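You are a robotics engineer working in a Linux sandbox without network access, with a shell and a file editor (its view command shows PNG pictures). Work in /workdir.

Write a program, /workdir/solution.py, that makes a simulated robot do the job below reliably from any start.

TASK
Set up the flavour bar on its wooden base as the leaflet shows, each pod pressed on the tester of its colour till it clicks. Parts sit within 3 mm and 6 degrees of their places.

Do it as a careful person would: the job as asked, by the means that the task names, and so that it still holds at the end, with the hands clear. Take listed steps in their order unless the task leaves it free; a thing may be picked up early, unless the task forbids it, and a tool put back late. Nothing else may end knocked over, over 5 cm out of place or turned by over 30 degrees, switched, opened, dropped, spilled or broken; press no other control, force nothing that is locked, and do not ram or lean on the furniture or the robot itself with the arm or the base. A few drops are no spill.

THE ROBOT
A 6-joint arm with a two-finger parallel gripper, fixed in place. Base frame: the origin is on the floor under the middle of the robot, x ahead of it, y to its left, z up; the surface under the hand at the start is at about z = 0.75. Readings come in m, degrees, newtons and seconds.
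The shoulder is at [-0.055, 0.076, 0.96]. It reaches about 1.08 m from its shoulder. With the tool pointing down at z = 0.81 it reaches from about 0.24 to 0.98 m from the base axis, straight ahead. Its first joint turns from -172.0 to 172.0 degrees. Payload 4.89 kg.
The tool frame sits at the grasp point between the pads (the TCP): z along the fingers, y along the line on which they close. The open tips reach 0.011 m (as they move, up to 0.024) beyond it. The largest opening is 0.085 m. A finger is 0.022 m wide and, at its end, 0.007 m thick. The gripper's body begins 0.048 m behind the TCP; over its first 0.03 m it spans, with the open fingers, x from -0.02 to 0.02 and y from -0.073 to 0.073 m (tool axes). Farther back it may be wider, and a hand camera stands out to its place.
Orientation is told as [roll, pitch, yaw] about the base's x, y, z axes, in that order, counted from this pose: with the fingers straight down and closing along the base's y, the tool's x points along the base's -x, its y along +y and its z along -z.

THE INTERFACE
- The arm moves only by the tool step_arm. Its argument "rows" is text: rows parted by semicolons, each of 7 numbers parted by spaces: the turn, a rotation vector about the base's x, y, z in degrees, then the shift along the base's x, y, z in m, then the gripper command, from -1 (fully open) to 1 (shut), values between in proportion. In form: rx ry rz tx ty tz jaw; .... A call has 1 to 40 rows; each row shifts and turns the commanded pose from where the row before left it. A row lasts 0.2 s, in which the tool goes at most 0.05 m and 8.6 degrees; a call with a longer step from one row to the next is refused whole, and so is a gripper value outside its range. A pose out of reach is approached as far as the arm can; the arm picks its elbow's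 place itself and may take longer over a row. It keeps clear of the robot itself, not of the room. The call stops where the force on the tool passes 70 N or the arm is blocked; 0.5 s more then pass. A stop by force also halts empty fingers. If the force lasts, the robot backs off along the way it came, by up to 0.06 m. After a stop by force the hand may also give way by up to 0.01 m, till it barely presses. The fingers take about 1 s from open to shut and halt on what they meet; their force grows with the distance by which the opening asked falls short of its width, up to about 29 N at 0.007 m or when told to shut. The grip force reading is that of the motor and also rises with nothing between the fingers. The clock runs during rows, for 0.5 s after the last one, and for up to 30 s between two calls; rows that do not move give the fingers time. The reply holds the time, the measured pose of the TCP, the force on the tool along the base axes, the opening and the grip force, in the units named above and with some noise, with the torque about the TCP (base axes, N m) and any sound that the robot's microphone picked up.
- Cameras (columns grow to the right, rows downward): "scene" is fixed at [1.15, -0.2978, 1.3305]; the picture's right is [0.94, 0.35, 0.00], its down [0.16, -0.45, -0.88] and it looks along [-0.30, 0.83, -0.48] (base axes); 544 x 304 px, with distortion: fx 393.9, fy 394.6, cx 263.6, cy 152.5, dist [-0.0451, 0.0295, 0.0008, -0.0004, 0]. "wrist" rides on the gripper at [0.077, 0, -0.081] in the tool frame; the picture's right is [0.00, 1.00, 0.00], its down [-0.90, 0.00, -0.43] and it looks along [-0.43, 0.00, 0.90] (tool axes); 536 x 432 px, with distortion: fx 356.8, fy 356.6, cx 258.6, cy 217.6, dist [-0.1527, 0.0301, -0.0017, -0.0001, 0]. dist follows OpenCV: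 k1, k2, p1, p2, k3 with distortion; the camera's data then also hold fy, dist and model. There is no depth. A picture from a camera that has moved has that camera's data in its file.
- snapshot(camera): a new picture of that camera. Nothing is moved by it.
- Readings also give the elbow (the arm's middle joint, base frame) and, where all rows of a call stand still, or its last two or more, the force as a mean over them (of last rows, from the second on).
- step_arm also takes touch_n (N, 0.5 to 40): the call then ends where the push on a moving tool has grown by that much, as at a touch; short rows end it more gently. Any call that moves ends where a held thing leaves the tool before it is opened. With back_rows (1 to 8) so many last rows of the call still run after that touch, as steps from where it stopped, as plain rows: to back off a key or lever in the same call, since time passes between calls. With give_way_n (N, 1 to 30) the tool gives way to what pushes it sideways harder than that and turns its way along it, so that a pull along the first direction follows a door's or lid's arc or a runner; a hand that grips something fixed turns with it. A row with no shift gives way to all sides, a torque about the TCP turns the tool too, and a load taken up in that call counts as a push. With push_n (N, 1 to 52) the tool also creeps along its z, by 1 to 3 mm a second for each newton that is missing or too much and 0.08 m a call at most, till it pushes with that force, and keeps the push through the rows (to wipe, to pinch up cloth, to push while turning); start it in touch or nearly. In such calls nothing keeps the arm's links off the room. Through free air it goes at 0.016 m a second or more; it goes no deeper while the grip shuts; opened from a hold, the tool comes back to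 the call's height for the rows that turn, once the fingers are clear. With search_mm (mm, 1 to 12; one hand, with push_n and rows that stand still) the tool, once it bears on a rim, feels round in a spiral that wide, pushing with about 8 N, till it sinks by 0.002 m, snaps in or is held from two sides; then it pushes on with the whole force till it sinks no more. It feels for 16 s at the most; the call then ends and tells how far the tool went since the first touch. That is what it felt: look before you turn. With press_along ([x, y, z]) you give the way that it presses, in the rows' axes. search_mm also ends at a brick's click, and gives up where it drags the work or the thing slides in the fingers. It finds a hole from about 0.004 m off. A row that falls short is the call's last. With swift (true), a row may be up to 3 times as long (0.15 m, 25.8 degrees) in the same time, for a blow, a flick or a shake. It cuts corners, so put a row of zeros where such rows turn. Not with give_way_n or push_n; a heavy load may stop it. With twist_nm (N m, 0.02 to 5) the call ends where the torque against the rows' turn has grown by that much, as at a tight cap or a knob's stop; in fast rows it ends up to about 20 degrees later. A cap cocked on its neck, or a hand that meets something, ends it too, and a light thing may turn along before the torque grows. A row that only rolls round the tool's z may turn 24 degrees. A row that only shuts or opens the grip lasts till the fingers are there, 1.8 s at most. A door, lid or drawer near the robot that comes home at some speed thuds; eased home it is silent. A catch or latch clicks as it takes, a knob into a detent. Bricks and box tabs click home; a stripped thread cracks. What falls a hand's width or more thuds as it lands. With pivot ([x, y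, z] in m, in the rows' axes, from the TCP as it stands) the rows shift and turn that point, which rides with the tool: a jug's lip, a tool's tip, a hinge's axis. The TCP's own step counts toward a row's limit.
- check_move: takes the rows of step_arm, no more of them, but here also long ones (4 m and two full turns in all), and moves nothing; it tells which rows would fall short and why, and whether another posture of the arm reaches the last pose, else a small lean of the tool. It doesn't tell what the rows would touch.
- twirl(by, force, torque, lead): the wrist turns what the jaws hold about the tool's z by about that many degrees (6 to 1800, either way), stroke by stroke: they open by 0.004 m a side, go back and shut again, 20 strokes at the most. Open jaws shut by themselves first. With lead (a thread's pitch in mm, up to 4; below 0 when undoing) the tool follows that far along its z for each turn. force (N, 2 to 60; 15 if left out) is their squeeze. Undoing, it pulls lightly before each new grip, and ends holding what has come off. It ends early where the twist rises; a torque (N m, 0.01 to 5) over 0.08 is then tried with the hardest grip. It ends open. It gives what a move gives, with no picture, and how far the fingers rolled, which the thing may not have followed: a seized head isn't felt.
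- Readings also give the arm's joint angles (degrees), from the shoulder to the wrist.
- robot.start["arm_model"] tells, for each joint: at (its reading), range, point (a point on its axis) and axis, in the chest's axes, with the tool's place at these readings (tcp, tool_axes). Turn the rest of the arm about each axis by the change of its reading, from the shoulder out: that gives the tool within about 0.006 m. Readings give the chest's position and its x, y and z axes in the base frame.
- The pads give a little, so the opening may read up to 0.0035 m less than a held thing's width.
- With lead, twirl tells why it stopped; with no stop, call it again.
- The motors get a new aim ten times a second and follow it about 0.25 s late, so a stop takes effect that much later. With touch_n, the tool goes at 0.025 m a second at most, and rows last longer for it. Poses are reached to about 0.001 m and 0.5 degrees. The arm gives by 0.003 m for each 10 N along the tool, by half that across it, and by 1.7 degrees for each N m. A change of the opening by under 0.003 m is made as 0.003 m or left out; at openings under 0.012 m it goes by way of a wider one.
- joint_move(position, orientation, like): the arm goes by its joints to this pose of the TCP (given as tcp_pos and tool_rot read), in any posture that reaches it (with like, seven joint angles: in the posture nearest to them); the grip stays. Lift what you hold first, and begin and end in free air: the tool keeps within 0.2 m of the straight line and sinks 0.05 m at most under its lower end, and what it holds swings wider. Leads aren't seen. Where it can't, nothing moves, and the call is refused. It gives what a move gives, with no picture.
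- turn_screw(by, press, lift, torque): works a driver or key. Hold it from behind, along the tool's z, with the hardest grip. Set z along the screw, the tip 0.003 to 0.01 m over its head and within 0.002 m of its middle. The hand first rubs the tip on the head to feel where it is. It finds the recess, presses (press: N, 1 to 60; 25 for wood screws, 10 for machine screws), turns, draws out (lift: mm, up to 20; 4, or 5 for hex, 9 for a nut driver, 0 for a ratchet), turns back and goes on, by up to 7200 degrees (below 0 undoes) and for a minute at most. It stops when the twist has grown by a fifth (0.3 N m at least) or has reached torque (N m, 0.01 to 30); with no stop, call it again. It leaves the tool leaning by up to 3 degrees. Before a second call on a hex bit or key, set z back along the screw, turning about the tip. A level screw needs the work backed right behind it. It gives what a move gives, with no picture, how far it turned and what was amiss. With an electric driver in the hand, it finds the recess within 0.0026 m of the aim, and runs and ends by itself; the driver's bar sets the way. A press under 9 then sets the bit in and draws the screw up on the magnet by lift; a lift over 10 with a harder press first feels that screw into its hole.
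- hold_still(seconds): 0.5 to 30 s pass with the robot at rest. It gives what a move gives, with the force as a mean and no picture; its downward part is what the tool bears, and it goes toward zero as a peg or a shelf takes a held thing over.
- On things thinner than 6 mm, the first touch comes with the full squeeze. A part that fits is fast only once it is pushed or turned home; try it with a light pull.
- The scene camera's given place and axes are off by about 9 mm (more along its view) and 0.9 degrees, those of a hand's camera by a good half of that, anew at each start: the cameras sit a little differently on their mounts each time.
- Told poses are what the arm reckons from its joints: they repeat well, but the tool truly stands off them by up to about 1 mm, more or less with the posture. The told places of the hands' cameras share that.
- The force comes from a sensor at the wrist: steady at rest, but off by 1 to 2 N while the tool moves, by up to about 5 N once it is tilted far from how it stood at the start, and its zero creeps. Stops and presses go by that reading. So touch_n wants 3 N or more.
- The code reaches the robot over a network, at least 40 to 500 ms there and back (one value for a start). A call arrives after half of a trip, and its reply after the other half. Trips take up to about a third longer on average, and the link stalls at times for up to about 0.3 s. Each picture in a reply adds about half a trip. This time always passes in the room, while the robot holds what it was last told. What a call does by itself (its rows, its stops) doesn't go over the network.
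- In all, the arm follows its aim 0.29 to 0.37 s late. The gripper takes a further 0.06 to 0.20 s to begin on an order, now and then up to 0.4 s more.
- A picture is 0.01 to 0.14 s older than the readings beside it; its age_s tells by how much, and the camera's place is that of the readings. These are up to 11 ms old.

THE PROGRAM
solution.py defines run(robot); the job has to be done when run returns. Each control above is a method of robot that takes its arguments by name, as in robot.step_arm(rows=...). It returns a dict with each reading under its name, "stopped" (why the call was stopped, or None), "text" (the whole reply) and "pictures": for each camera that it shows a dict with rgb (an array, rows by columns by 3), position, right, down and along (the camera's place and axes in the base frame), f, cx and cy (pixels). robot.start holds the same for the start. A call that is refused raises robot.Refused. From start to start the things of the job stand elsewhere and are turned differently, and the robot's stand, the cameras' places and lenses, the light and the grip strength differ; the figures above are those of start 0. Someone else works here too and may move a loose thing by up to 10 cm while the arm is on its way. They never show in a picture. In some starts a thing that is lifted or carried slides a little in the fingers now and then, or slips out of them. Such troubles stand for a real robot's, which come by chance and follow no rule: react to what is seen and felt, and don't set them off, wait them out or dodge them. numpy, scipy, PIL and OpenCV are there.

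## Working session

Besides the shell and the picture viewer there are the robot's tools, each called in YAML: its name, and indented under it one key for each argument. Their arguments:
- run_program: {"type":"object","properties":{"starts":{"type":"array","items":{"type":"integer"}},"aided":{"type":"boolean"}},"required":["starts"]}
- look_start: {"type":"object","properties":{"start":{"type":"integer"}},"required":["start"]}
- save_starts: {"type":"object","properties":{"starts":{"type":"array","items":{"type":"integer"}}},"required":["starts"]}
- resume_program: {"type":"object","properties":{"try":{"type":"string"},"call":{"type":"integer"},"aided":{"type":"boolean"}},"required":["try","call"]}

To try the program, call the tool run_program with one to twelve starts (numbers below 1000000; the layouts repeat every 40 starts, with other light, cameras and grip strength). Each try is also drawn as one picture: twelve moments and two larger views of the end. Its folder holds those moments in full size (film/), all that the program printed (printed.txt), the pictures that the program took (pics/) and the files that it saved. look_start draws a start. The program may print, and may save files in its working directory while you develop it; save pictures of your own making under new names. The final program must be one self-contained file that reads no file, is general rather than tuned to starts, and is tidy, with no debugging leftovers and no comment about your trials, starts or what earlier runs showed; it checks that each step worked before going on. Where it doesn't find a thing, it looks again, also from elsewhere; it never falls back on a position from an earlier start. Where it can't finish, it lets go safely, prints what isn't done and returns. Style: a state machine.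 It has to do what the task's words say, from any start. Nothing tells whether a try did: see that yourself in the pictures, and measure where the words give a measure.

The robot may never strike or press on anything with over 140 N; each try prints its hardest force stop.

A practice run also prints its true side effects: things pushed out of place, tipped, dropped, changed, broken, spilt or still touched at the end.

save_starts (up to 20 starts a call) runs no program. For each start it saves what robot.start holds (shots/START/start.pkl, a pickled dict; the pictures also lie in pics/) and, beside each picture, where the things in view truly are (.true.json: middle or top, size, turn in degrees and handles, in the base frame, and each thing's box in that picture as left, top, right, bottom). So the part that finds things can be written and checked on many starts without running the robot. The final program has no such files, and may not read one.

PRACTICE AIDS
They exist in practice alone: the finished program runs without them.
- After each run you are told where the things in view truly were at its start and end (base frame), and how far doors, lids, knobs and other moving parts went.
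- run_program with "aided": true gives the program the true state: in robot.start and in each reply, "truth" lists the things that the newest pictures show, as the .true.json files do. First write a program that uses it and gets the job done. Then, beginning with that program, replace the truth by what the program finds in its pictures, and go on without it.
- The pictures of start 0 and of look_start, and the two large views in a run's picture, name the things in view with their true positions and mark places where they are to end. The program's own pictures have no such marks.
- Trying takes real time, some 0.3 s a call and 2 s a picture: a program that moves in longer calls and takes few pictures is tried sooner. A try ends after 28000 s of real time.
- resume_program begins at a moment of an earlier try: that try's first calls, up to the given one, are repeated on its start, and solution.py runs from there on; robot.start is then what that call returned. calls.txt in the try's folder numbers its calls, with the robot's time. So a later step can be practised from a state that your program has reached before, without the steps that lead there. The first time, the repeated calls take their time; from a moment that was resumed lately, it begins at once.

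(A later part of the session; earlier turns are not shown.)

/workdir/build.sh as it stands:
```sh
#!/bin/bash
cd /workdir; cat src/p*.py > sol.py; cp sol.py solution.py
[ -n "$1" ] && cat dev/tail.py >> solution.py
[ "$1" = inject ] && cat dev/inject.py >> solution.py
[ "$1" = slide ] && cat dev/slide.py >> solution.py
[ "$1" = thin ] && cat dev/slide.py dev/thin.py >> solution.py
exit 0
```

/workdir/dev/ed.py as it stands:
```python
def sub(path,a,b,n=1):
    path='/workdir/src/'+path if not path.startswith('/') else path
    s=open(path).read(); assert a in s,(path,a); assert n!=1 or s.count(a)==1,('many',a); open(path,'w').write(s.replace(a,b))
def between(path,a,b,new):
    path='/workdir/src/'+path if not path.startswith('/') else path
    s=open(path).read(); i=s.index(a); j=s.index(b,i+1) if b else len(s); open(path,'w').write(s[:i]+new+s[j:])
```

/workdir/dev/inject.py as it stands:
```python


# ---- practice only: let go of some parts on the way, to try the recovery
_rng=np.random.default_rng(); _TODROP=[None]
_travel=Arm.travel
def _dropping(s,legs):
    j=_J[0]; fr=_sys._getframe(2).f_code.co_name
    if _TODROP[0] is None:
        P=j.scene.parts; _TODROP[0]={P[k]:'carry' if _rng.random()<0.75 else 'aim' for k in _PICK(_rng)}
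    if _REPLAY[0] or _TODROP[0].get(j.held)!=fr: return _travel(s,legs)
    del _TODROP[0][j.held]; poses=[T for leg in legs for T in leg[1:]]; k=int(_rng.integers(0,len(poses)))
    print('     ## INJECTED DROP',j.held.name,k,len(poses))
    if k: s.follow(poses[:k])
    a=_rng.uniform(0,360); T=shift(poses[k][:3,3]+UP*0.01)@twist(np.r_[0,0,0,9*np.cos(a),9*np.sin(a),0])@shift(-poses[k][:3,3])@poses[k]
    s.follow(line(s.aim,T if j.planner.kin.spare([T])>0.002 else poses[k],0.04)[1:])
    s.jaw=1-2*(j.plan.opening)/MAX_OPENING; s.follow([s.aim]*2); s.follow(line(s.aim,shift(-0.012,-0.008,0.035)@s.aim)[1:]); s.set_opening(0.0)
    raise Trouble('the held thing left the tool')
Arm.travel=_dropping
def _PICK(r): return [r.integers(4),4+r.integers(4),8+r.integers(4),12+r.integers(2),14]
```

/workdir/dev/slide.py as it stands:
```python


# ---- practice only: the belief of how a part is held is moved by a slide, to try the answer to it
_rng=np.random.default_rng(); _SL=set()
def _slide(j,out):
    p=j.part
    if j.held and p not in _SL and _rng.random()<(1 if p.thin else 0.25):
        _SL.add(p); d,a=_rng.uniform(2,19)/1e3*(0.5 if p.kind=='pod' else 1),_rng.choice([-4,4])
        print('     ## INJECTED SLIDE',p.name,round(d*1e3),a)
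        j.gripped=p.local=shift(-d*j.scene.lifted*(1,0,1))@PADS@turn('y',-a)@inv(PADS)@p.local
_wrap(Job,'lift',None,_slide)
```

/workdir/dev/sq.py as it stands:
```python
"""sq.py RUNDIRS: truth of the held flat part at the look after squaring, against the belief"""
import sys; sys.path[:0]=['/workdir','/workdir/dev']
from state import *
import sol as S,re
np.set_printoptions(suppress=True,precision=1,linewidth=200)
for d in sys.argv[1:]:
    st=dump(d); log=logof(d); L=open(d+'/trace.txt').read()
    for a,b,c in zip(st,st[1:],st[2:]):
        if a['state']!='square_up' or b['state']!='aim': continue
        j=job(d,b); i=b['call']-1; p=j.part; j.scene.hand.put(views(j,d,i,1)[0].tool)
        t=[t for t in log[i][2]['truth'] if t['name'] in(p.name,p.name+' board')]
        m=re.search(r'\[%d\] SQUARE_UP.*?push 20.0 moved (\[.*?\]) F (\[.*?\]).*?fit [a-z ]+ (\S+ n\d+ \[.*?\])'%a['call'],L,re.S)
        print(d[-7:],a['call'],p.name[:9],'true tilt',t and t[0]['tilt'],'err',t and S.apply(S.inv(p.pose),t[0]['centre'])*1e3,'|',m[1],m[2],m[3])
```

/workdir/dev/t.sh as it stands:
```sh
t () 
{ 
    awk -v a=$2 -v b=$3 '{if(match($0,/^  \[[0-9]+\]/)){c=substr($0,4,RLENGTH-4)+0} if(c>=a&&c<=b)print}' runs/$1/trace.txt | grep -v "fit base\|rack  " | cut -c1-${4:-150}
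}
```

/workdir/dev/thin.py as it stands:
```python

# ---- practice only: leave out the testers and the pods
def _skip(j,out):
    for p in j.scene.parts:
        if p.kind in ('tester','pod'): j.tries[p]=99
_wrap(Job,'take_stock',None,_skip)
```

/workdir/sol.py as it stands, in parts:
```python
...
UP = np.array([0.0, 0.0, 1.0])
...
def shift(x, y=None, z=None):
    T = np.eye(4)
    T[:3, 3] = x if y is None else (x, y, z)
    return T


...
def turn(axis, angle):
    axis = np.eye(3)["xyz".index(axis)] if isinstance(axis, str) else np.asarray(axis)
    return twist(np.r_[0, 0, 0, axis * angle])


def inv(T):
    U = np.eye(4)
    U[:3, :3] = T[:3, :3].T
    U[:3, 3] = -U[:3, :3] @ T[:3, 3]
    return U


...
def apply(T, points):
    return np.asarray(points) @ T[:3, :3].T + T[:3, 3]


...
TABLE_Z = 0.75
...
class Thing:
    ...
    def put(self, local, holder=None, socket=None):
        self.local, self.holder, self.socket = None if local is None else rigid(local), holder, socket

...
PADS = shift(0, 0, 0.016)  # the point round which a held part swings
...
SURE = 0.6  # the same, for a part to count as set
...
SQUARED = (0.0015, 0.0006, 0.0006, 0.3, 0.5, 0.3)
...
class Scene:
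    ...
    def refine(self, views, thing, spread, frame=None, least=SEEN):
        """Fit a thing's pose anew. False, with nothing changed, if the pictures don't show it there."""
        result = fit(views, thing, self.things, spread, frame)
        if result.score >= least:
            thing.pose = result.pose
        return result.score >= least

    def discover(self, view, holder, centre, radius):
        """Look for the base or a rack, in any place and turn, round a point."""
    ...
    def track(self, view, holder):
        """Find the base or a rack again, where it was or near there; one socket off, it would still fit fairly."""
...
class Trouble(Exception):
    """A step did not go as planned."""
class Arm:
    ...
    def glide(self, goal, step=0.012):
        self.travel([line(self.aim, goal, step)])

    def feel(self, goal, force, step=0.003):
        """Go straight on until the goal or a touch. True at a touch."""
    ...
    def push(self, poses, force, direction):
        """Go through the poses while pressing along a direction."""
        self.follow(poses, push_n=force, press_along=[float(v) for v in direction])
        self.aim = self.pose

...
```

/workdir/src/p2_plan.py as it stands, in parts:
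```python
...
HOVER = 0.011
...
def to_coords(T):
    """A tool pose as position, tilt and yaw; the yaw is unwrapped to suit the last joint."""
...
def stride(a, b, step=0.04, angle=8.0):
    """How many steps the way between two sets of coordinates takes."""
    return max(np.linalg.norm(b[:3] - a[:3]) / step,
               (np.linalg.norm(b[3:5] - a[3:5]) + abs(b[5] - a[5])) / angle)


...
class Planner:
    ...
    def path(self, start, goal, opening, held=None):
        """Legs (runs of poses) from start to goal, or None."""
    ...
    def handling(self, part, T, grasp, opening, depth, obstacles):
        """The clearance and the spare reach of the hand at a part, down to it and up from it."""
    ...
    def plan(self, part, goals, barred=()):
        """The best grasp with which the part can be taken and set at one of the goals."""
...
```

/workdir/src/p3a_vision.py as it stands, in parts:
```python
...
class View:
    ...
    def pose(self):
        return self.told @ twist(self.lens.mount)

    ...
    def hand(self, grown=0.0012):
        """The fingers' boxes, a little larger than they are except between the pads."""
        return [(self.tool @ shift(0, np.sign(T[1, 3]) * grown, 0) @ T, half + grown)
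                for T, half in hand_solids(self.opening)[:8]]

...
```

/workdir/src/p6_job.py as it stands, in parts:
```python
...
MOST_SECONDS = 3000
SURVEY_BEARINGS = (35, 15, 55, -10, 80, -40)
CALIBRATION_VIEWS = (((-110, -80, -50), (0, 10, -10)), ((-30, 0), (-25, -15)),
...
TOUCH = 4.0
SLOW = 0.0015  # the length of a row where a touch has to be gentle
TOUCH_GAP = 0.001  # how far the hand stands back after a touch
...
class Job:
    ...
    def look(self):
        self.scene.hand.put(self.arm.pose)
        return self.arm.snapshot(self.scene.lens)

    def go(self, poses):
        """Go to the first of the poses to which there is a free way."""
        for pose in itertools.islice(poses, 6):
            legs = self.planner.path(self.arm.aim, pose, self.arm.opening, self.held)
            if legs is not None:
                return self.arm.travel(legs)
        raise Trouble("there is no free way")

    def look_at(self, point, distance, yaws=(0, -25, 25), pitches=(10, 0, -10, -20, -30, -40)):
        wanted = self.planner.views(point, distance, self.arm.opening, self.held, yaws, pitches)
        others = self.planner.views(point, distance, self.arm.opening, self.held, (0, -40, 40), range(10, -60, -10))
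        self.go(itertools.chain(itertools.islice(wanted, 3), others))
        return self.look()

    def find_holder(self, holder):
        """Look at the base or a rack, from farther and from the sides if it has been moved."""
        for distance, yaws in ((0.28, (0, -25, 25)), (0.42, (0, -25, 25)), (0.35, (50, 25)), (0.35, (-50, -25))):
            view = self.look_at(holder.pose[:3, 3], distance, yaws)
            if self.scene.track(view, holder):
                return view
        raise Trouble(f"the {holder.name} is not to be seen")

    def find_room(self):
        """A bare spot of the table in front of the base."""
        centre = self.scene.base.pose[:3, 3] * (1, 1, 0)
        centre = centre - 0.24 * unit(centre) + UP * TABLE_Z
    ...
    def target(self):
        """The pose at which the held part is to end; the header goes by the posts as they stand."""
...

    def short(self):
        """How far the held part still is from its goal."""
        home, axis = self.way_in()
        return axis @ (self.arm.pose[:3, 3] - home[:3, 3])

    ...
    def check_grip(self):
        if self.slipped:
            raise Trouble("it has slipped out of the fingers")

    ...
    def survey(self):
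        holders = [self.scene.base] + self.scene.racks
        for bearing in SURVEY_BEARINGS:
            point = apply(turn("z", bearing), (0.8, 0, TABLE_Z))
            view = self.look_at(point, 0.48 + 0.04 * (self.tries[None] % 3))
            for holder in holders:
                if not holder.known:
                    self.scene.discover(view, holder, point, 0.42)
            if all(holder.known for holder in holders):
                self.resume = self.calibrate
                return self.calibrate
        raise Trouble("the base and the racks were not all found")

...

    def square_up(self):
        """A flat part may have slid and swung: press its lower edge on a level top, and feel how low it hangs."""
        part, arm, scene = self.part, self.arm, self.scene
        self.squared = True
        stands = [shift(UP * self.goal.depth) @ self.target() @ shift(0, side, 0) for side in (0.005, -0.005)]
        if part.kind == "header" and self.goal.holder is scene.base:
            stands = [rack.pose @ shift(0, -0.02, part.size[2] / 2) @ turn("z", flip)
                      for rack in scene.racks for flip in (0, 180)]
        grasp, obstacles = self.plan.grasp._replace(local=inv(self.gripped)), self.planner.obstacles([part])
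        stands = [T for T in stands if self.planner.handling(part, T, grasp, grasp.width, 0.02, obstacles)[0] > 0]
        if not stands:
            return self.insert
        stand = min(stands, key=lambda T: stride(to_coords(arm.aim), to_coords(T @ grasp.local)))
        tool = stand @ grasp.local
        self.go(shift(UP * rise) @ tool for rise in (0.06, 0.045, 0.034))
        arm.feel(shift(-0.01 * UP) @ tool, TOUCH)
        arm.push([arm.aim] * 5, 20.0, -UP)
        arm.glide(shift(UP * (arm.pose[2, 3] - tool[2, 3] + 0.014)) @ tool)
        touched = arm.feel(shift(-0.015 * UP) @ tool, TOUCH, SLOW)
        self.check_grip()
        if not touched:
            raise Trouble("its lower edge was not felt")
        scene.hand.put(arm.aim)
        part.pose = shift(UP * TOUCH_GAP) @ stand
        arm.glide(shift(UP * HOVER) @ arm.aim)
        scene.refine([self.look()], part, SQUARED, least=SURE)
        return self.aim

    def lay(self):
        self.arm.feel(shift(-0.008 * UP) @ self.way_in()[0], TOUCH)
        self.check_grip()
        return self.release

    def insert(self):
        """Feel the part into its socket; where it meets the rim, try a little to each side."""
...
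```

```bash
cd /workdir; export OMP_NUM_THREADS=1; cat > /tmp/e.py <<'E'
import sys; sys.path.insert(0,'dev')
from ed import *
between('p6_job.py','    def square_up(self):','    def lay(self):','''    def square_up(self):
        """A flat part may have slid and swung: press its lower edge flat on a level top, and feel how low it hangs."""
        part, arm, scene = self.part, self.arm, self.scene
        self.squared = True
        stand, tool = next(self.stands(), (None, None))
        if stand is None:
            return self.insert
        self.go(shift(UP * rise) @ tool for rise in (0.07, 0.055, 0.04))
        arm.feel(shift(-0.01 * UP) @ tool, TOUCH)
        arm.push([arm.aim] * 9, 28.0, -UP)
        arm.glide(shift(UP * (arm.pose[2, 3] - tool[2, 3] + 0.012)) @ tool)
        touched = arm.feel(shift(-0.015 * UP) @ tool, TOUCH, SLOW)
        self.check_grip()
        if not touched:
            raise Trouble("its lower edge was not felt")
        scene.hand.put(arm.aim)
        part.pose = shift(UP * TOUCH_GAP) @ stand
        arm.glide(shift(UP * HOVER) @ arm.aim)
        scene.refine([self.look()], part, SQUARED, least=SURE)
        return self.aim

''')
sub('p6_job.py','''    def short(self):''','''    def stands(self):
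        """Poses of the held flat part on a level top, each with the tool's pose that presses it flat there.

        The corner that is farther from the fingers comes down first, as only that one has the leverage.
        """
        part, goal, planner = self.part, self.goal, self.planner
        poses = [shift(UP * goal.depth) @ self.target() @ shift(0, side, 0) for side in (0.005, -0.005)]
        if part.kind == "header" and goal.holder is self.scene.base:
            poses = [rack.pose @ shift(0, -0.02, part.size[2] / 2) @ turn("z", flip)
                     for rack in self.scene.racks for flip in (0, 180)]
        poses.sort(key=lambda T: stride(to_coords(self.arm.aim), to_coords(T @ inv(self.gripped))))
        obstacles = planner.obstacles([part])
        for angle, T in itertools.product((6 + 2 * self.misses, 3, 0), poses):
            pads = (T @ inv(self.gripped) @ PADS)[:3, 3]
            side = np.copysign(1, np.cross(pads - T[:3, 3], UP) @ T[:3, 1])
            tool = shift(pads) @ turn(T[:3, 1], side * angle) @ shift(-pads) @ T @ inv(self.gripped)
            grasp = self.plan.grasp._replace(local=inv(T) @ tool)
            if (planner.handling(part, T, grasp, grasp.width, 0.025, obstacles)[0] > 0
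                    and planner.handling(part, goal.pose, grasp, self.plan.opening, goal.depth, obstacles)[0] > -0.001):
                yield T, tool

    def short(self):''')
sub('p6_job.py','''            if self.scene.track(view, holder):
                return view
        raise Trouble''','''            if self.scene.track(view, holder):
                return view
        for point in SURVEYED:
            view = self.look_at(point, 0.48)
            if self.scene.discover(view, holder, point, 0.42):
                return view
        raise Trouble''')
sub('p6_job.py','SURVEY_BEARINGS = (35, 15, 55, -10, 80, -40)','SURVEYED = [apply(turn("z", bearing), (0.8, 0, TABLE_Z)) for bearing in (35, 15, 55, -10, 80, -40)]')
sub('p6_job.py','''        for bearing in SURVEY_BEARINGS:
            point = apply(turn("z", bearing), (0.8, 0, TABLE_Z))
''','''        for point in SURVEYED:
''')
E
python3 /tmp/e.py; ./build.sh thin; python3 -c "import sol"; cat src/p3x_finder.py | head -120; grep -n "def candidates" -A48 src/p3a_vision.py
```

```text
# ------------------------------------------------------------------ finding a loose part

CORNERS = np.array(list(itertools.product((-1, 1), repeat=3)))
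BOX_EDGES = np.array([(i, j) for i, j in itertools.combinations(range(8), 2) if (CORNERS[i] != CORNERS[j]).sum() == 1])
NEUTRAL = 0.3  # the worth of a spot that is hidden, or that shows a known thing


class Clues:
    """A picture without its distortion, as maps of what speaks for a missing part."""

    TURNS = 16

    def __init__(self, view, part, things):
        self.view, self.eye, self.look = view, view.pose[:3, 3], part.boxes[0].look
        self.centres = np.array([b.centre - part.boxes[0].centre for b in part.boxes])
        self.halves = np.array([b.size / 2 - 0.2 * b.radius for b in part.boxes])
        K = np.eye(3)
        K[[0, 1], [0, 1]], K[:2, 2] = view.focal, view.centre
        self.matrix = K @ view.pose[:3, :3].T
        self.rgb = np.maximum(cv2.undistort(view.rgb, K, view.distortion), 0)
        self.depth, alike, explained = self.render(things)
        self.colour = likeness(self.rgb, self.look).astype(np.float32)
        self.fillings = np.array([likeness(self.rgb, b.look) for b in part.boxes])
        grain, smooth = (cv2.undistort(image, K, view.distortion) for image in (view.grain, view.smooth))
        if self.look == "metal":
            self.fillings *= ramp(cv2.erode(grain, np.ones((3, 3))), 0.07, 0.025)
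        else:
            self.fillings[0][alike] *= NEUTRAL
        if part.flavour:
            smooth = 1.0
        ys, xs = np.mgrid[-6:7, -6:7]
        sides = []
        for angle in np.arange(self.TURNS) * 2 * np.pi / self.TURNS:
            c, s = np.cos(angle), np.sin(angle)
            kernel = np.exp(-0.5 * ((xs * c + ys * s - 1.8) / 0.6) ** 2 - 0.5 * ((ys * c - xs * s) / 2.5) ** 2)
            side = cv2.filter2D(self.rgb, -1, (kernel / kernel.sum()).astype(np.float32))
            sides.append((side, likeness(side, self.look)))
        edges, faint = [], 0.1 if self.look == "metal" else 0.18
        for (outer, beyond), (inner, within) in zip(sides, sides[self.TURNS // 2:] + sides):
            strength = contrast(inner, outer)[0]
            strength = np.maximum(1.3 * strength - cv2.GaussianBlur(strength, (0, 0), 4), 0)  # not shade or weave
            worth = (0.08 + 0.92 * within) * (1 - faint * beyond) * strength ** 2 / (strength ** 2 + faint ** 2)
            worth = np.minimum(worth * (0.15 + 0.85 * smooth), np.where(explained, NEUTRAL, 1)).astype(np.float32)
            edges.append(cv2.GaussianBlur(cv2.dilate(worth, np.ones((2, 2))) / 2 + worth / 2, (0, 0), 0.8))
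        self.edges = np.array(edges)

    def project(self, points):
        """Pixels and depths."""
        q = (points - self.eye) @ self.matrix.T
        return q[..., :2] / np.maximum(q[..., 2:], 1e-3), q[..., 2]

    def rays(self, pixels):
        return np.concatenate([pixels, np.ones_like(pixels[..., :1])], -1) @ np.linalg.inv(self.matrix).T

    def render(self, things):
        """For each pixel: the depth of the known thing there, if it looks like the part, if it has an edge."""
        known = [t for t in things if t.known]
        solids = [(T, half, b.look) for t in known for (T, half), b in zip(t.solids(), t.boxes)]
        solids += [(t.pose @ shift(s.x, s.y, s.z), np.r_[s.mouth, 0.001] / 2, "hole")
                   for t in known for s in t.sockets if s.z < 0.1]
        solids += [(T, half, "hole") for T, half in self.view.hand(0.002)]
        depth, faces = np.full(self.rgb.shape[:2], 9.0), np.zeros(self.rgb.shape[:2], np.uint16)
        for n, (T, half, _) in enumerate(solids):
            corners, distances = self.project(apply(T, CORNERS * half))
            if distances.min() < 0.01:
                continue
            hull = cv2.convexHull(np.rint(corners).astype(np.int32))
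            ys, xs = np.nonzero(cv2.fillConvexPoly(np.zeros(faces.shape, np.uint8), hull, 1))
            start, ray = apply(inv(T), self.eye), self.rays(np.c_[xs, ys]) @ T[:3, :3] + 1e-12
            enter = np.minimum((-half - start) / ray, (half - start) / ray)
            front = enter.max(1) < depth[ys, xs]
            depth[ys[front], xs[front]] = enter.max(1)[front]
            faces[ys[front], xs[front]] = 3 * (n + 1) + enter.argmax(1)[front]
        looks = np.array([""] + [look.replace("wood", "tobacco") for _, _, look in solids])
        alike, holes = ((looks == look).astype(np.uint8)[faces // 3] for look in (self.look, "hole"))
        near = np.ones((3, 3))
        edges = holes + (cv2.morphologyEx(faces, cv2.MORPH_GRADIENT, near) > 0)
        return depth, cv2.dilate(alike, near) > 0, cv2.dilate(edges, near) > 0

    def read(self, maps, layers, pixels, depths):
        x, y = (np.clip(np.rint(pixels[..., k]), 0, self.view.shape[k] - 1).astype(int) for k in (0, 1))
        return np.where(self.view.within(pixels) & (depths < self.depth[y, x] + 0.006), maps[layers, y, x], NEUTRAL)

    def along(self, ends, depths, inside):
        """The mean worth of stretches of outline, given a pixel on the inner side of each."""
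        way = ends[..., 1, :] - ends[..., 0, :]
        normals = way[..., ::-1] * (1, -1)
        normals *= np.sign(((ends[..., 0, :] - inside) * normals).sum(-1, keepdims=True))
        turns = np.rint(np.arctan2(normals[..., 1:], normals[..., :1]) * self.TURNS / (2 * np.pi)).astype(int)
        t = np.linspace(0.1, 0.9, 6)
        return self.read(self.edges, turns % self.TURNS, ends[..., :1, :] + t[:, None] * way[..., None, :],
                         depths[..., :1] + t * np.diff(depths)).mean(-1)

    def either_side(self, ends, depths):
        across = (ends[..., 1, :] - ends[..., 0, :])[..., ::-1] * (1, -1)
        return np.maximum(*(self.along(ends, depths, ends[..., 0, :] + k * across) for k in (1, -1)))

    def lines(self):
        """The straight edges that may belong to the part, by their two ends."""
        detector = cv2.createLineSegmentDetector(cv2.LSD_REFINE_STD)
        found = [detector.detect(np.clip(image, 0, 255).astype(np.uint8))[0]
                 for image in (230 + 110 * np.log(self.rgb.mean(-1) + 0.08), 100 * self.colour)]
        ends = np.concatenate([f.reshape(-1, 2, 2) for f in found if f is not None] + [np.zeros((0, 2, 2))])
        length = np.linalg.norm(ends[:, 1] - ends[:, 0], axis=1)
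        merit = (self.either_side(ends, np.zeros((len(ends), 2))) - NEUTRAL) * np.sqrt(length) * (length > 7)
        return ends[np.argsort(-merit)[:min(150, (merit > 0).sum())]]

    def merit(self, poses):
        """How well the part would suit the picture with its main box at each of the poses."""
        R, middle, half = poses[:, :3, :3], poses[:, :3, 3], self.halves[0]
        corners, depths = self.project(middle[:, None] + (CORNERS * half) @ R.transpose(0, 2, 1))
        eye = np.einsum("ni,nij->nj", self.eye - middle, R)
        borders = (CORNERS[BOX_EDGES].sum(1) / 2 * eye[:, None] > half).sum(-1) == 1
        chosen = np.argsort(~borders, axis=1)[:, :6]
        rows = np.arange(len(poses))[:, None]
        ends, end_depths = (a[rows[..., None], BOX_EDGES[chosen]] for a in (corners, depths))
        weights = borders[rows, chosen] * np.sqrt(np.linalg.norm(ends[:, :, 1] - ends[:, :, 0], axis=-1)) + 1e-6
        rim = (self.along(ends, end_depths, corners.mean(1, keepdims=True)) * weights).sum(1) / weights.sum(1)
        spots = np.concatenate([CORNERS * half * 0.3] + [c + CORNERS * h * 0.7 for c, h in zip(self.centres, self.halves)])
        pixels, depths = self.project(middle[:, None] + spots @ R.transpose(0, 2, 1))
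399:def candidates(view, holder, things, rest, centre, radius, count=3):
400-    """The likeliest poses of the base or a rack near a point; rest is its pose at the origin, unturned."""
401-    cell = 0.003
402-    rows = template(holder, things, rest)
403-    pad = int(max(np.linalg.norm(p[:, :2], axis=1).max() for p, _, _ in rows) / cell) + 2
404-    n = 2 * int(radius / cell) + 1
405-    ticks = (np.arange(n + 2 * pad) - pad - n // 2) * cell
406-    blind = view.cover(view.hand() + [s for t in things if t.known and not t.rides_on(holder) for s in t.solids()])
407-    planes, maps = {}, {}
408-
409-    def layer(look, level):
410-        if level not in planes:
411-            planes[level] = view.ground(centre[0] + ticks, centre[1] + ticks, level * 0.004, blind)
412-        if (look, level) not in maps:
413-            rgb, seen = planes[level]
414-            if look == "hole":
415-                light = rgb.mean(-1)
416-                value = ramp(light / (cv2.morphologyEx(light, cv2.MORPH_CLOSE, np.ones((9, 9))) + 0.02), 0.85, 0.5)
417-            else:
418-                value = likeness(rgb, look)
419-            maps[look, level] = cv2.GaussianBlur(np.where(seen, value, 0.25).astype(np.float32), (0, 0), 0.8)
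420-        return maps[look, level]
421-
422-    best, best_yaw = np.full((n, n), -9.0, np.float32), np.zeros((n, n))
423-    for yaw in range(0, 360, 4):
424-        total = np.zeros((n, n), np.float32)
425-        for points, look, weight in rows:
426-            for x, y, z in apply(turn("z", yaw), points):
427-                i, j = pad + int(round(y / cell)), pad + int(round(x / cell))
428-                total += np.float32(weight / len(points)) * layer(look, int(round(z / 0.004)))[i:i + n, j:j + n]
429-        best_yaw[total > best] = yaw
430-        best = np.maximum(best, total)
431-    found = []
432-    for _ in range(count):
433-        i, j = np.unravel_index(best.argmax(), best.shape)
434-        T = shift(centre[0] + ticks[pad + j], centre[1] + ticks[pad + i], 0) @ turn("z", best_yaw[i, j]) @ rest
435-        found.append((float(best[i, j]), T))
436-        cv2.circle(best, (int(j), int(i)), int(0.02 / cell), -9.0, -1)
437-    return found
438-
439-
440-def bare_spot(view, things, centre):
441-    """The point of plain table top near a point that has most room round it, and that room."""
442-    cell = 0.002
443-    ticks = np.arange(-100, 101) * cell
444-    blind = view.cover(view.hand(0.004) + [s for t in things if t.known for s in t.solids()])
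445-    rgb, seen = view.ground(centre[0] + ticks, centre[1] + ticks, TABLE_Z, blind)
446-    rgb = cv2.GaussianBlur(np.maximum(rgb, 0), (0, 0), 0.8)
447-    relief = cv2.morphologyEx(np.log(rgb.mean(-1) + 0.05), cv2.MORPH_GRADIENT, np.ones((3, 3)))
```

```bash
cd /workdir; export OMP_NUM_THREADS=1; cat > /tmp/e.py <<'E'
import sys; sys.path.insert(0,'dev')
from ed import *
sub('p6_job.py','''            view = self.look_at(point, 0.48)
            if self.scene.discover(view, holder, point, 0.42):
                return view
''','''            if self.scene.discover(self.look_at(point, 0.48), holder, point, 0.42):
                view = self.look_at(holder.pose[:3, 3], 0.28)
                if self.scene.track(view, holder):
                    return view
''')
sub('p6_job.py','"""Look at the base or a rack, from farther and from the sides if it has been moved."""','"""Look at the base or a rack; if it has been moved, from farther, from the sides and all over the table."""')
E
python3 /tmp/e.py; ./build.sh thin; python3 -c "import sol"
```

```text
(no output)
```

run_program:
  starts: [0,21,25,31,50,3,8,36]
  aided: true

```text
start 0: the program ran to its end; ended at 633 s after 337 calls; force stops 0; side effects: none; picture: runs/024_start0/film.png
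truly, at the start (base frame, m): flavour bar base middle [0.723, 0.481, 0.764], turned 30.0 degrees; tobacco plate middle [0.897, 0.281, 0.78], turned -48.0 degrees; tobacco tester middle [0.57, 0.706, 0.796], turned -45.0 degrees; menthol plate middle [0.836, 0.349, 0.78], turned -48.0 degrees; menthol tester middle [0.635, 0.641, 0.796], turned -45.0 degrees; vanilla plate middle [0.928, 0.247, 0.78], turned -48.0 degrees; vanilla tester middle [0.537, 0.738, 0.796], turned -45.0 degrees; cherry plate middle [0.866, 0.315, 0.78], turned -48.0 degrees; cherry tester middle [0.602, 0.673, 0.796], turned -45.0 degrees; grooved post middle [0.89, 0.366, 0.834], turned -48.0 degrees; grooved post middle [0.95, 0.299, 0.834], turned -48.0 degrees; header board middle [0.963, 0.372, 0.788], turned -48.0 degrees; tobacco pod middle [0.639, 0.577, 0.759], turned 42.0 degrees; menthol pod middle [0.587, 0.539, 0.758], turned -79.0 degrees; vanilla pod middle [0.523, 0.658, 0.781], turned -45.0 degrees; cherry pod middle [0.647, 0.703, 0.759], turned -39.0 degrees
truly, at the end (base frame, m): flavour bar base middle [0.723, 0.481, 0.764], turned 30.0 degrees; tobacco plate middle [0.675, 0.407, 0.784], turned 30.0 degrees; tobacco tester middle [0.57, 0.706, 0.796], turned -45.0 degrees; menthol plate middle [0.72, 0.433, 0.785], turned 30.0 degrees; menthol tester middle [0.635, 0.641, 0.796], turned -45.0 degrees; vanilla plate middle [0.765, 0.459, 0.786], turned 30.0 degrees; vanilla tester middle [0.537, 0.738, 0.796], turned -45.0 degrees; cherry plate middle [0.81, 0.486, 0.787], turned -150.0 degrees; cherry tester middle [0.602, 0.673, 0.796], turned -45.0 degrees; grooved post middle [0.778, 0.557, 0.836], turned 30.0 degrees; grooved post middle [0.627, 0.469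, 0.833], turned 30.0 degrees; header board middle [0.701, 0.512, 0.902], turned 30.0 degrees; tobacco pod middle [0.639, 0.577, 0.759], turned 42.0 degrees; menthol pod middle [0.587, 0.539, 0.758], turned -79.0 degrees; vanilla pod middle [0.523, 0.658, 0.781], turned -45.0 degrees; cherry pod middle [0.647, 0.703, 0.759], turned -39.0 degrees
menthol plate: stopped in row 5: the held thing left the tool; the commanded pose is now the measured one
cherry plate: stopped in row 9: the held thing left the tool; the commanded pose is now the measured one
post: stopped in row 6: the held thing left the tool; the commanded pose is now the measured one
Not done: tobacco tester, menthol tester, vanilla tester, cherry tester, tobacco pod, menthol pod, vanilla pod, cherry pod
calls 338 pics 90 cpu 87 clock 632.5

start 21: the program ran to its end; ended at 982 s after 530 calls; force stops 0; side effects: none; picture: runs/024_start21/film.png
truly, at the start (base frame, m): flavour bar base middle [0.789, 0.469, 0.765], turned 130.0 degrees; tobacco plate middle [0.923, 0.228, 0.78], turned -49.0 degrees; tobacco tester middle [0.605, 0.671, 0.796], turned -45.0 degrees; menthol plate middle [0.863, 0.297, 0.78], turned -49.0 degrees; menthol tester middle [0.67, 0.606, 0.796], turned -45.0 degrees; vanilla plate middle [0.954, 0.194, 0.78], turned -49.0 degrees; vanilla tester middle [0.572, 0.703, 0.796], turned -45.0 degrees; cherry plate middle [0.893, 0.263, 0.78], turned -49.0 degrees; cherry tester middle [0.638, 0.638, 0.796], turned -45.0 degrees; grooved post middle [0.917, 0.313, 0.834], turned -49.0 degrees; grooved post middle [0.976, 0.245, 0.834], turned -49.0 degrees; header board middle [0.991, 0.318, 0.788], turned -49.0 degrees; tobacco pod middle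 [0.531, 0.589, 0.756], turned 45.0 degrees; menthol pod middle [0.594, 0.521, 0.756], turned -120.0 degrees; vanilla pod middle [0.558, 0.623, 0.781], turned -45.0 degrees; cherry pod middle [0.473, 0.636, 0.756], turned 103.0 degrees
truly, at the end (base frame, m): flavour bar base middle [0.622, 0.614, 0.765], turned 125.0 degrees; tobacco plate middle [0.7, 0.573, 0.787], turned -55.0 degrees; tobacco tester middle [0.499, 0.838, 0.794], turned -54.0 degrees; menthol plate middle [0.669, 0.615, 0.787], turned 125.0 degrees; menthol tester middle [0.553, 0.763, 0.796], turned -54.0 degrees; vanilla plate middle [0.639, 0.658, 0.787], turned 125.0 degrees; vanilla tester middle [0.473, 0.876, 0.793], turned -54.0 degrees; cherry plate middle [0.61, 0.7, 0.787], turned 125.0 degrees; cherry tester middle [0.526, 0.801, 0.795], turned -54.0 degrees; grooved post middle [0.541, 0.665, 0.835], turned -55.0 degrees; grooved post middle [0.641, 0.52, 0.835], turned -55.0 degrees; header board middle [0.583, 0.346, 0.752], turned -173.0 degrees; tobacco pod middle [0.506, 0.589, 0.756], turned 39.0 degrees; menthol pod middle [0.57, 0.517, 0.756], turned -71.0 degrees; vanilla pod middle [0.445, 0.799, 0.779], turned -56.0 degrees; cherry pod middle [0.471, 0.636, 0.756], turned 111.0 degrees
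header: the base is no longer where it was
header: it was set down
Not done: tobacco tester, menthol tester, vanilla tester, cherry tester, tobacco pod, menthol pod, vanilla pod, cherry pod, header
calls 531 pics 146 cpu 149 clock 981.8

start 25: the program ran to its end; ended at 1814 s after 986 calls; force stops 0; side effects: none; picture: runs/024_start25/film.png
truly, at the start (base frame, m): flavour bar base middle [0.781, 0.483, 0.765], turned -161.0 degrees; tobacco plate middle [0.928, 0.235, 0.78], turned -45.0 degrees; tobacco tester middle [0.605, 0.671, 0.796], turned -45.0 degrees; menthol plate middle [0.863, 0.3, 0.78], turned -45.0 degrees; menthol tester middle [0.67, 0.606, 0.796], turned -45.0 degrees; vanilla plate middle [0.96, 0.203, 0.78], turned -45.0 degrees; vanilla tester middle [0.572, 0.703, 0.796], turned -45.0 degrees; cherry plate middle [0.895, 0.268, 0.78], turned -45.0 degrees; cherry tester middle [0.638, 0.638, 0.796], turned -45.0 degrees; grooved post middle [0.916, 0.319, 0.834], turned -45.0 degrees; grooved post middle [0.979, 0.256, 0.834], turned -45.0 degrees; header board middle [0.989, 0.329, 0.788], turned -45.0 degrees; tobacco pod middle [0.628, 0.508, 0.759], turned 115.0 degrees; menthol pod middle [0.59, 0.591, 0.781], turned -45.0 degrees; vanilla pod middle [0.558, 0.623, 0.781], turned -45.0 degrees; cherry pod middle [0.527, 0.579, 0.756], turned 168.0 degrees
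truly, at the end (base frame, m): flavour bar base middle [0.781, 0.483, 0.765], turned -161.0 degrees; tobacco plate middle [0.842, 0.547, 0.787], turned 19.0 degrees; tobacco tester middle [0.605, 0.671, 0.796], turned -45.0 degrees; menthol plate middle [0.793, 0.53, 0.787], turned -161.0 degrees; menthol tester middle [0.67, 0.606, 0.796], turned -45.0 degrees; vanilla plate middle [0.747, 0.514, 0.792], turned -161.0 degrees; vanilla tester middle [0.572, 0.703, 0.796], turned -45.0 degrees; cherry plate middle [1.083, 0.138, 0.752], turned -106.0 degrees; cherry tester middle [0.638, 0.638, 0.796], turned -45.0 degrees; grooved post middle [0.71, 0.418, 0.835], turned 19.0 degrees; grooved post middle [0.877, 0.476, 0.835], turned 19.0 degrees; header board middle [0.792, 0.447, 0.903], turned 19.0 degrees; tobacco pod middle [0.628, 0.508, 0.759], turned 115.0 degrees; menthol pod middle [0.59, 0.591, 0.781], turned -45.0 degrees; vanilla pod middle [0.558, 0.623, 0.781], turned -45.0 degrees; cherry pod middle [0.527, 0.579, 0.756], turned 168.0 degrees
vanilla plate: it does not go in
cherry plate: stopped in row 7: the held thing left the tool; the commanded pose is now the measured one
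cherry plate: it is not to be seen
cherry plate: it is not to be seen
cherry plate: it is not to be seen
cherry plate: it is not to be seen
cherry plate: it is not to be seen
Not done: vanilla plate, cherry plate, tobacco tester, menthol tester, vanilla tester, cherry tester, tobacco pod, menthol pod, vanilla pod, cherry pod
calls 987 pics 229 cpu 116 clock 1813.0

start 31: the program ran to its end; ended at 530 s after 271 calls; force stops 0; side effects: none; picture: runs/024_start31/film.png
truly, at the start (base frame, m): flavour bar base middle [0.759, 0.37, 0.764], turned -127.0 degrees; tobacco plate middle [0.928, 0.235, 0.78], turned -45.0 degrees; tobacco tester middle [0.605, 0.671, 0.796], turned -45.0 degrees; menthol plate middle [0.863, 0.3, 0.78], turned -45.0 degrees; menthol tester middle [0.67, 0.606, 0.796], turned -45.0 degrees; vanilla plate middle [0.96, 0.203, 0.78], turned -45.0 degrees; vanilla tester middle [0.572, 0.703, 0.796], turned -45.0 degrees; cherry plate middle [0.895, 0.268, 0.78], turned -45.0 degrees; cherry tester middle [0.638, 0.638, 0.796], turned -45.0 degrees; grooved post middle [0.916, 0.319, 0.834], turned -45.0 degrees; grooved post middle [0.979, 0.256, 0.834], turned -45.0 degrees; header board middle [0.989, 0.329, 0.788], turned -45.0 degrees; tobacco pod middle [0.633, 0.512, 0.759], turned 136.0 degrees; menthol pod middle [0.59, 0.591, 0.781], turned -45.0 degrees; vanilla pod middle [0.558, 0.623, 0.781], turned -45.0 degrees; cherry pod middle [0.492, 0.615, 0.756], turned 90.0 degrees
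truly, at the end (base frame, m): flavour bar base middle [0.758, 0.37, 0.764], turned -127.0 degrees; tobacco plate middle [0.773, 0.456, 0.787], turned -127.0 degrees; tobacco tester middle [0.605, 0.671, 0.796], turned -45.0 degrees; menthol plate middle [0.742, 0.414, 0.786], turned -127.0 degrees; menthol tester middle [0.67, 0.606, 0.796], turned -45.0 degrees; vanilla plate middle [0.71, 0.373, 0.785], turned -127.0 degrees; vanilla tester middle [0.573, 0.703, 0.796], turned -45.0 degrees; cherry plate middle [0.679, 0.332, 0.784], turned -128.0 degrees; cherry tester middle [0.638, 0.638, 0.796], turned -45.0 degrees; grooved post middle [0.734, 0.275, 0.833], turned -127.0 degrees; grooved post middle [0.841, 0.416, 0.835], turned -127.0 degrees; header board middle [0.786, 0.343, 0.902], turned 53.0 degrees; tobacco pod middle [0.633, 0.512, 0.759], turned 136.0 degrees; menthol pod middle [0.59, 0.591, 0.781], turned -45.0 degrees; vanilla pod middle [0.558, 0.623, 0.781], turned -45.0 degrees; cherry pod middle [0.492, 0.615, 0.756], turned 90.0 degrees
cherry plate: it does not go in
header: it sticks on the way in
Not done: tobacco tester, menthol tester, vanilla tester, cherry tester, tobacco pod, menthol pod, vanilla pod, cherry pod
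calls 272 pics 63 cpu 19 clock 529.4

start 50: the program ran to its end; ended at 401 s after 216 calls; force stops 0; side effects: none; picture: runs/024_start50/film.png
truly, at the start (base frame, m): flavour bar base middle [0.72, 0.344, 0.764], turned -76.0 degrees; tobacco plate middle [0.928, 0.164, 0.78], turned -45.0 degrees; tobacco tester middle [0.605, 0.6, 0.796], turned -45.0 degrees; menthol plate middle [0.863, 0.229, 0.78], turned -45.0 degrees; menthol tester middle [0.67, 0.535, 0.796], turned -45.0 degrees; vanilla plate middle [0.96, 0.132, 0.78], turned -45.0 degrees; vanilla tester middle [0.573, 0.632, 0.796], turned -45.0 degrees; cherry plate middle [0.895, 0.197, 0.78], turned -45.0 degrees; cherry tester middle [0.638, 0.567, 0.796], turned -45.0 degrees; grooved post middle [0.916, 0.249, 0.834], turned -45.0 degrees; grooved post middle [0.979, 0.185, 0.834], turned -45.0 degrees; header board middle [0.989, 0.258, 0.788], turned -45.0 degrees; tobacco pod middle [0.623, 0.487, 0.781], turned -45.0 degrees; menthol pod middle [0.534, 0.507, 0.756], turned 140.0 degrees; vanilla pod middle [0.558, 0.552, 0.781], turned -45.0 degrees; cherry pod middle [0.729, 0.551, 0.759], turned 26.0 degrees
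truly, at the end (base frame, m): flavour bar base middle [0.72, 0.344, 0.764], turned -76.0 degrees; tobacco plate middle [0.663, 0.41, 0.787], turned -76.0 degrees; tobacco tester middle [0.605, 0.6, 0.796], turned -45.0 degrees; menthol plate middle [0.675, 0.359, 0.786], turned -76.0 degrees; menthol tester middle [0.67, 0.535, 0.796], turned -45.0 degrees; vanilla plate middle [0.687, 0.309, 0.785], turned -76.0 degrees; vanilla tester middle [0.573, 0.632, 0.796], turned -45.0 degrees; cherry plate middle [0.7, 0.258, 0.784], turned -76.0 degrees; cherry tester middle [0.638, 0.567, 0.796], turned -45.0 degrees; grooved post middle [0.736, 0.437, 0.836], turned -76.0 degrees; grooved post middle [0.778, 0.267, 0.833], turned -76.0 degrees; header board middle [0.757, 0.35, 0.902], turned -76.0 degrees; tobacco pod middle [0.623, 0.487, 0.781], turned -45.0 degrees; menthol pod middle [0.534, 0.507, 0.756], turned 140.0 degrees; vanilla pod middle [0.558, 0.552, 0.781], turned -45.0 degrees; cherry pod middle [0.729, 0.551, 0.759], turned 26.0 degrees
Not done: tobacco tester, menthol tester, vanilla tester, cherry tester, tobacco pod, menthol pod, vanilla pod, cherry pod
calls 217 pics 57 cpu 17 clock 400.1

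start 3: the program ran to its end; ended at 1665 s after 727 calls; force stops 0; side effects: none; picture: runs/024_start3/film.png
truly, at the start (base frame, m): flavour bar base middle [0.725, 0.488, 0.765], turned 139.0 degrees; tobacco plate middle [0.868, 0.24, 0.78], turned -39.0 degrees; tobacco tester middle [0.535, 0.67, 0.796], turned -45.0 degrees; menthol plate middle [0.796, 0.298, 0.78], turned -39.0 degrees; menthol tester middle [0.6, 0.605, 0.796], turned -45.0 degrees; vanilla plate middle [0.903, 0.211, 0.78], turned -39.0 degrees; vanilla tester middle [0.502, 0.703, 0.796], turned -45.0 degrees; cherry plate middle [0.832, 0.269, 0.78], turned -39.0 degrees; cherry tester middle [0.567, 0.638, 0.796], turned -45.0 degrees; grooved post middle [0.847, 0.323, 0.834], turned -39.0 degrees; grooved post middle [0.917, 0.266, 0.834], turned -39.0 degrees; header board middle [0.919, 0.34, 0.788], turned -39.0 degrees; tobacco pod middle [0.577, 0.501, 0.759], turned -123.0 degrees; menthol pod middle [0.518, 0.526, 0.756], turned -158.0 degrees; vanilla pod middle [0.487, 0.623, 0.781], turned -45.0 degrees; cherry pod middle [0.405, 0.638, 0.756], turned 13.0 degrees
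truly, at the end (base frame, m): flavour bar base middle [0.661, 0.486, 0.765], turned 128.0 degrees; tobacco plate middle [0.741, 0.449, 0.791], turned 128.0 degrees; tobacco tester middle [0.517, 0.697, 0.795], turned -56.0 degrees; menthol plate middle [0.709, 0.49, 0.787], turned 128.0 degrees; menthol tester middle [0.571, 0.623, 0.796], turned -54.0 degrees; vanilla plate middle [0.677, 0.531, 0.787], turned 128.0 degrees; vanilla tester middle [0.489, 0.735, 0.795], turned -55.0 degrees; cherry plate middle [0.645, 0.573, 0.787], turned 128.0 degrees; cherry tester middle [0.544, 0.66, 0.796], turned -54.0 degrees; grooved post middle [0.577, 0.532, 0.835], turned -52.0 degrees; grooved post middle [0.685, 0.393, 0.835], turned -52.0 degrees; header board middle [0.631, 0.464, 0.903], turned -52.0 degrees; tobacco pod middle [0.562, 0.494, 0.758], turned -139.0 degrees; menthol pod middle [0.509, 0.526, 0.756], turned -135.0 degrees; vanilla pod middle [0.462, 0.658, 0.78], turned -52.0 degrees; cherry pod middle [0.405, 0.638, 0.756], turned 13.0 degrees
menthol plate: it sticks on the way in
header: the base is no longer where it was
header: it was set down
header: the base has been moved
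tobacco plate: it is not in its socket
tobacco plate: it is not in its socket
tobacco plate: it is not in its socket
tobacco plate: it is not in its socket
tobacco plate: it is not in its socket
tobacco plate: it is not in its socket
tobacco plate: it is not in its socket
tobacco plate: it is not in its socket
tobacco plate: it is not in its socket
tobacco plate: it is not where it was seen
tobacco plate: it is not in its socket
tobacco plate: it is not in its socket
tobacco plate: it is not to be seen
Not done: tobacco plate, tobacco tester, menthol tester, vanilla tester, cherry tester, tobacco pod, menthol pod, vanilla pod, cherry pod
calls 728 pics 245 cpu 224 clock 1664.3

start 8: the program ran to its end; ended at 515 s after 264 calls; force stops 0; side effects: none; picture: runs/024_start8/film.png
truly, at the start (base frame, m): flavour bar base middle [0.718, 0.558, 0.765], turned -36.0 degrees; tobacco plate middle [0.857, 0.309, 0.78], turned -50.0 degrees; tobacco tester middle [0.534, 0.741, 0.796], turned -45.0 degrees; menthol plate middle [0.799, 0.38, 0.78], turned -50.0 degrees; menthol tester middle [0.599, 0.676, 0.796], turned -45.0 degrees; vanilla plate middle [0.887, 0.274, 0.78], turned -50.0 degrees; vanilla tester middle [0.502, 0.774, 0.796], turned -45.0 degrees; cherry plate middle [0.828, 0.345, 0.78], turned -50.0 degrees; cherry tester middle [0.567, 0.709, 0.796], turned -45.0 degrees; grooved post middle [0.853, 0.394, 0.834], turned -50.0 degrees; grooved post middle [0.911, 0.325, 0.834], turned -50.0 degrees; header board middle [0.927, 0.397, 0.788], turned -50.0 degrees; tobacco pod middle [0.552, 0.629, 0.781], turned -45.0 degrees; menthol pod middle [0.519, 0.661, 0.781], turned -45.0 degrees; vanilla pod middle [0.49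, 0.627, 0.756], turned -148.0 degrees; cherry pod middle [0.549, 0.804, 0.759], turned -157.0 degrees
truly, at the end (base frame, m): flavour bar base middle [0.718, 0.558, 0.765], turned -36.0 degrees; tobacco plate middle [0.631, 0.571, 0.787], turned -36.0 degrees; tobacco tester middle [0.534, 0.741, 0.796], turned -45.0 degrees; menthol plate middle [0.674, 0.542, 0.787], turned -36.0 degrees; menthol tester middle [0.599, 0.676, 0.796], turned -45.0 degrees; vanilla plate middle [0.715, 0.511, 0.787], turned -36.0 degrees; vanilla tester middle [0.502, 0.774, 0.796], turned -45.0 degrees; cherry plate middle [0.758, 0.48, 0.787], turned -36.0 degrees; cherry tester middle [0.567, 0.709, 0.796], turned -45.0 degrees; grooved post middle [0.812, 0.537, 0.835], turned -36.0 degrees; grooved post middle [0.669, 0.64, 0.835], turned -36.0 degrees; header board middle [0.74, 0.589, 0.903], turned -36.0 degrees; tobacco pod middle [0.552, 0.629, 0.781], turned -45.0 degrees; menthol pod middle [0.519, 0.661, 0.781], turned -45.0 degrees; vanilla pod middle [0.49, 0.627, 0.756], turned -148.0 degrees; cherry pod middle [0.549, 0.804, 0.759], turned -157.0 degrees
vanilla plate: stopped in row 5: the held thing left the tool; the commanded pose is now the measured one
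Not done: tobacco tester, menthol tester, vanilla tester, cherry tester, tobacco pod, menthol pod, vanilla pod, cherry pod
calls 265 pics 68 cpu 30 clock 514.6

start 36: the program ran to its end; ended at 1857 s after 755 calls; force stops 0; side effects: none; picture: runs/024_start36/film.png
truly, at the start (base frame, m): flavour bar base middle [0.663, 0.478, 0.764], turned -140.0 degrees; tobacco plate middle [0.892, 0.27, 0.78], turned -45.0 degrees; tobacco tester middle [0.57, 0.706, 0.796], turned -45.0 degrees; menthol plate middle [0.827, 0.335, 0.78], turned -45.0 degrees; menthol tester middle [0.635, 0.641, 0.796], turned -45.0 degrees; vanilla plate middle [0.925, 0.238, 0.78], turned -45.0 degrees; vanilla tester middle [0.537, 0.738, 0.796], turned -45.0 degrees; cherry plate middle [0.86, 0.303, 0.78], turned -45.0 degrees; cherry tester middle [0.602, 0.673, 0.796], turned -45.0 degrees; grooved post middle [0.88, 0.355, 0.834], turned -45.0 degrees; grooved post middle [0.944, 0.291, 0.834], turned -45.0 degrees; header board middle [0.954, 0.365, 0.788], turned -45.0 degrees; tobacco pod middle [0.587, 0.593, 0.781], turned -45.0 degrees; menthol pod middle [0.566, 0.553, 0.756], turned -144.0 degrees; vanilla pod middle [0.522, 0.659, 0.781], turned -45.0 degrees; cherry pod middle [0.437, 0.675, 0.756], turned -167.0 degrees
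truly, at the end (base frame, m): flavour bar base middle [0.735, 0.497, 0.765], turned 111.0 degrees; tobacco plate middle [0.8, 0.438, 0.787], turned 111.0 degrees; tobacco tester middle [0.57, 0.706, 0.796], turned -45.0 degrees; menthol plate middle [0.782, 0.487, 0.787], turned 111.0 degrees; menthol tester middle [0.635, 0.641, 0.796], turned -45.0 degrees; vanilla plate middle [0.764, 0.535, 0.787], turned 111.0 degrees; vanilla tester middle [0.537, 0.739, 0.796], turned -45.0 degrees; cherry plate middle [0.745, 0.585, 0.787], turned 111.0 degrees; cherry tester middle [0.602, 0.674, 0.796], turned -45.0 degrees; grooved post middle [0.699, 0.484, 0.786], turned -137.0 degrees; grooved post middle [0.73, 0.402, 0.835], turned 111.0 degrees; header board middle [0.646, 0.471, 0.754], turned -69.0 degrees; tobacco pod middle [0.601, 0.607, 0.777], turned -44.0 degrees; menthol pod middle [0.543, 0.569, 0.756], turned -130.0 degrees; vanilla pod middle [0.522, 0.659, 0.781], turned -45.0 degrees; cherry pod middle [0.437, 0.675, 0.756], turned -167.0 degrees
header: it sticks on the way in
header: the hand has met something on its way
header: it was set down
header: it sticks on the way in
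header: it sticks on the way in
header: it sticks on the way in
header: it sticks on the way in
header: it sticks on the way in
header: it is not in its socket
header: the base has been moved
header: it is not in its socket
post: it is not in its socket
post: there is no room to take it
post: there is no room to take it
post: there is no room to take it
post: there is no room to take it
post: there is no room to take it
post: there is no room to take it
post: there is no room to take it
post: there is no room to take it
post: there is no room to take it
post: there is no room to take it
post: there is no room to take it
post: there is no room to take it
post: there is no room to take it
post: there is no room to take it
Not done: tobacco tester, menthol tester, vanilla tester, cherry tester, tobacco pod, menthol pod, vanilla pod, cherry pod, post, header
calls 756 pics 240 cpu 541 clock 1856.3
```

```bash
cd /workdir; export OMP_NUM_THREADS=1; . dev/t.sh; for s in 21 3 36; do echo "== $s"; grep -n "SQUARE_UP header\|no longer\|set down\|has met\|sticks" runs/024_start$s/trace.txt | head -8; done; python3 dev/sq.py runs/024_* 2>&1 | cut -c1-130
```

```text
== 21
313:  [220] SQUARE_UP header
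320:header: the base is no longer where it was
328:header: it was set down
== 3
112:menthol plate: it sticks on the way in
360:  [248] SQUARE_UP header
367:header: the base is no longer where it was
375:header: it was set down
417:  [295] SQUARE_UP header
== 36
306:header: it sticks on the way in
332:  [214] SQUARE_UP header
333:header: the hand has met something on its way
341:header: it was set down
390:  [252] SQUARE_UP header
402:header: it sticks on the way in
420:  [270] SQUARE_UP header
432:header: it sticks on the way in
Traceback (most recent call last):
  File "/workdir/dev/sq.py", line 13, in <module>
    print(d[-7:],a['call'],p.name[:9],'true tilt',t and t[0]['tilt'],'err',t and S.apply(S.inv(p.pose),t[0]['centre'])*1e3,'|',m[1
                                                                                                                               ~^^
TypeError: 'NoneType' object is not subscriptable
```

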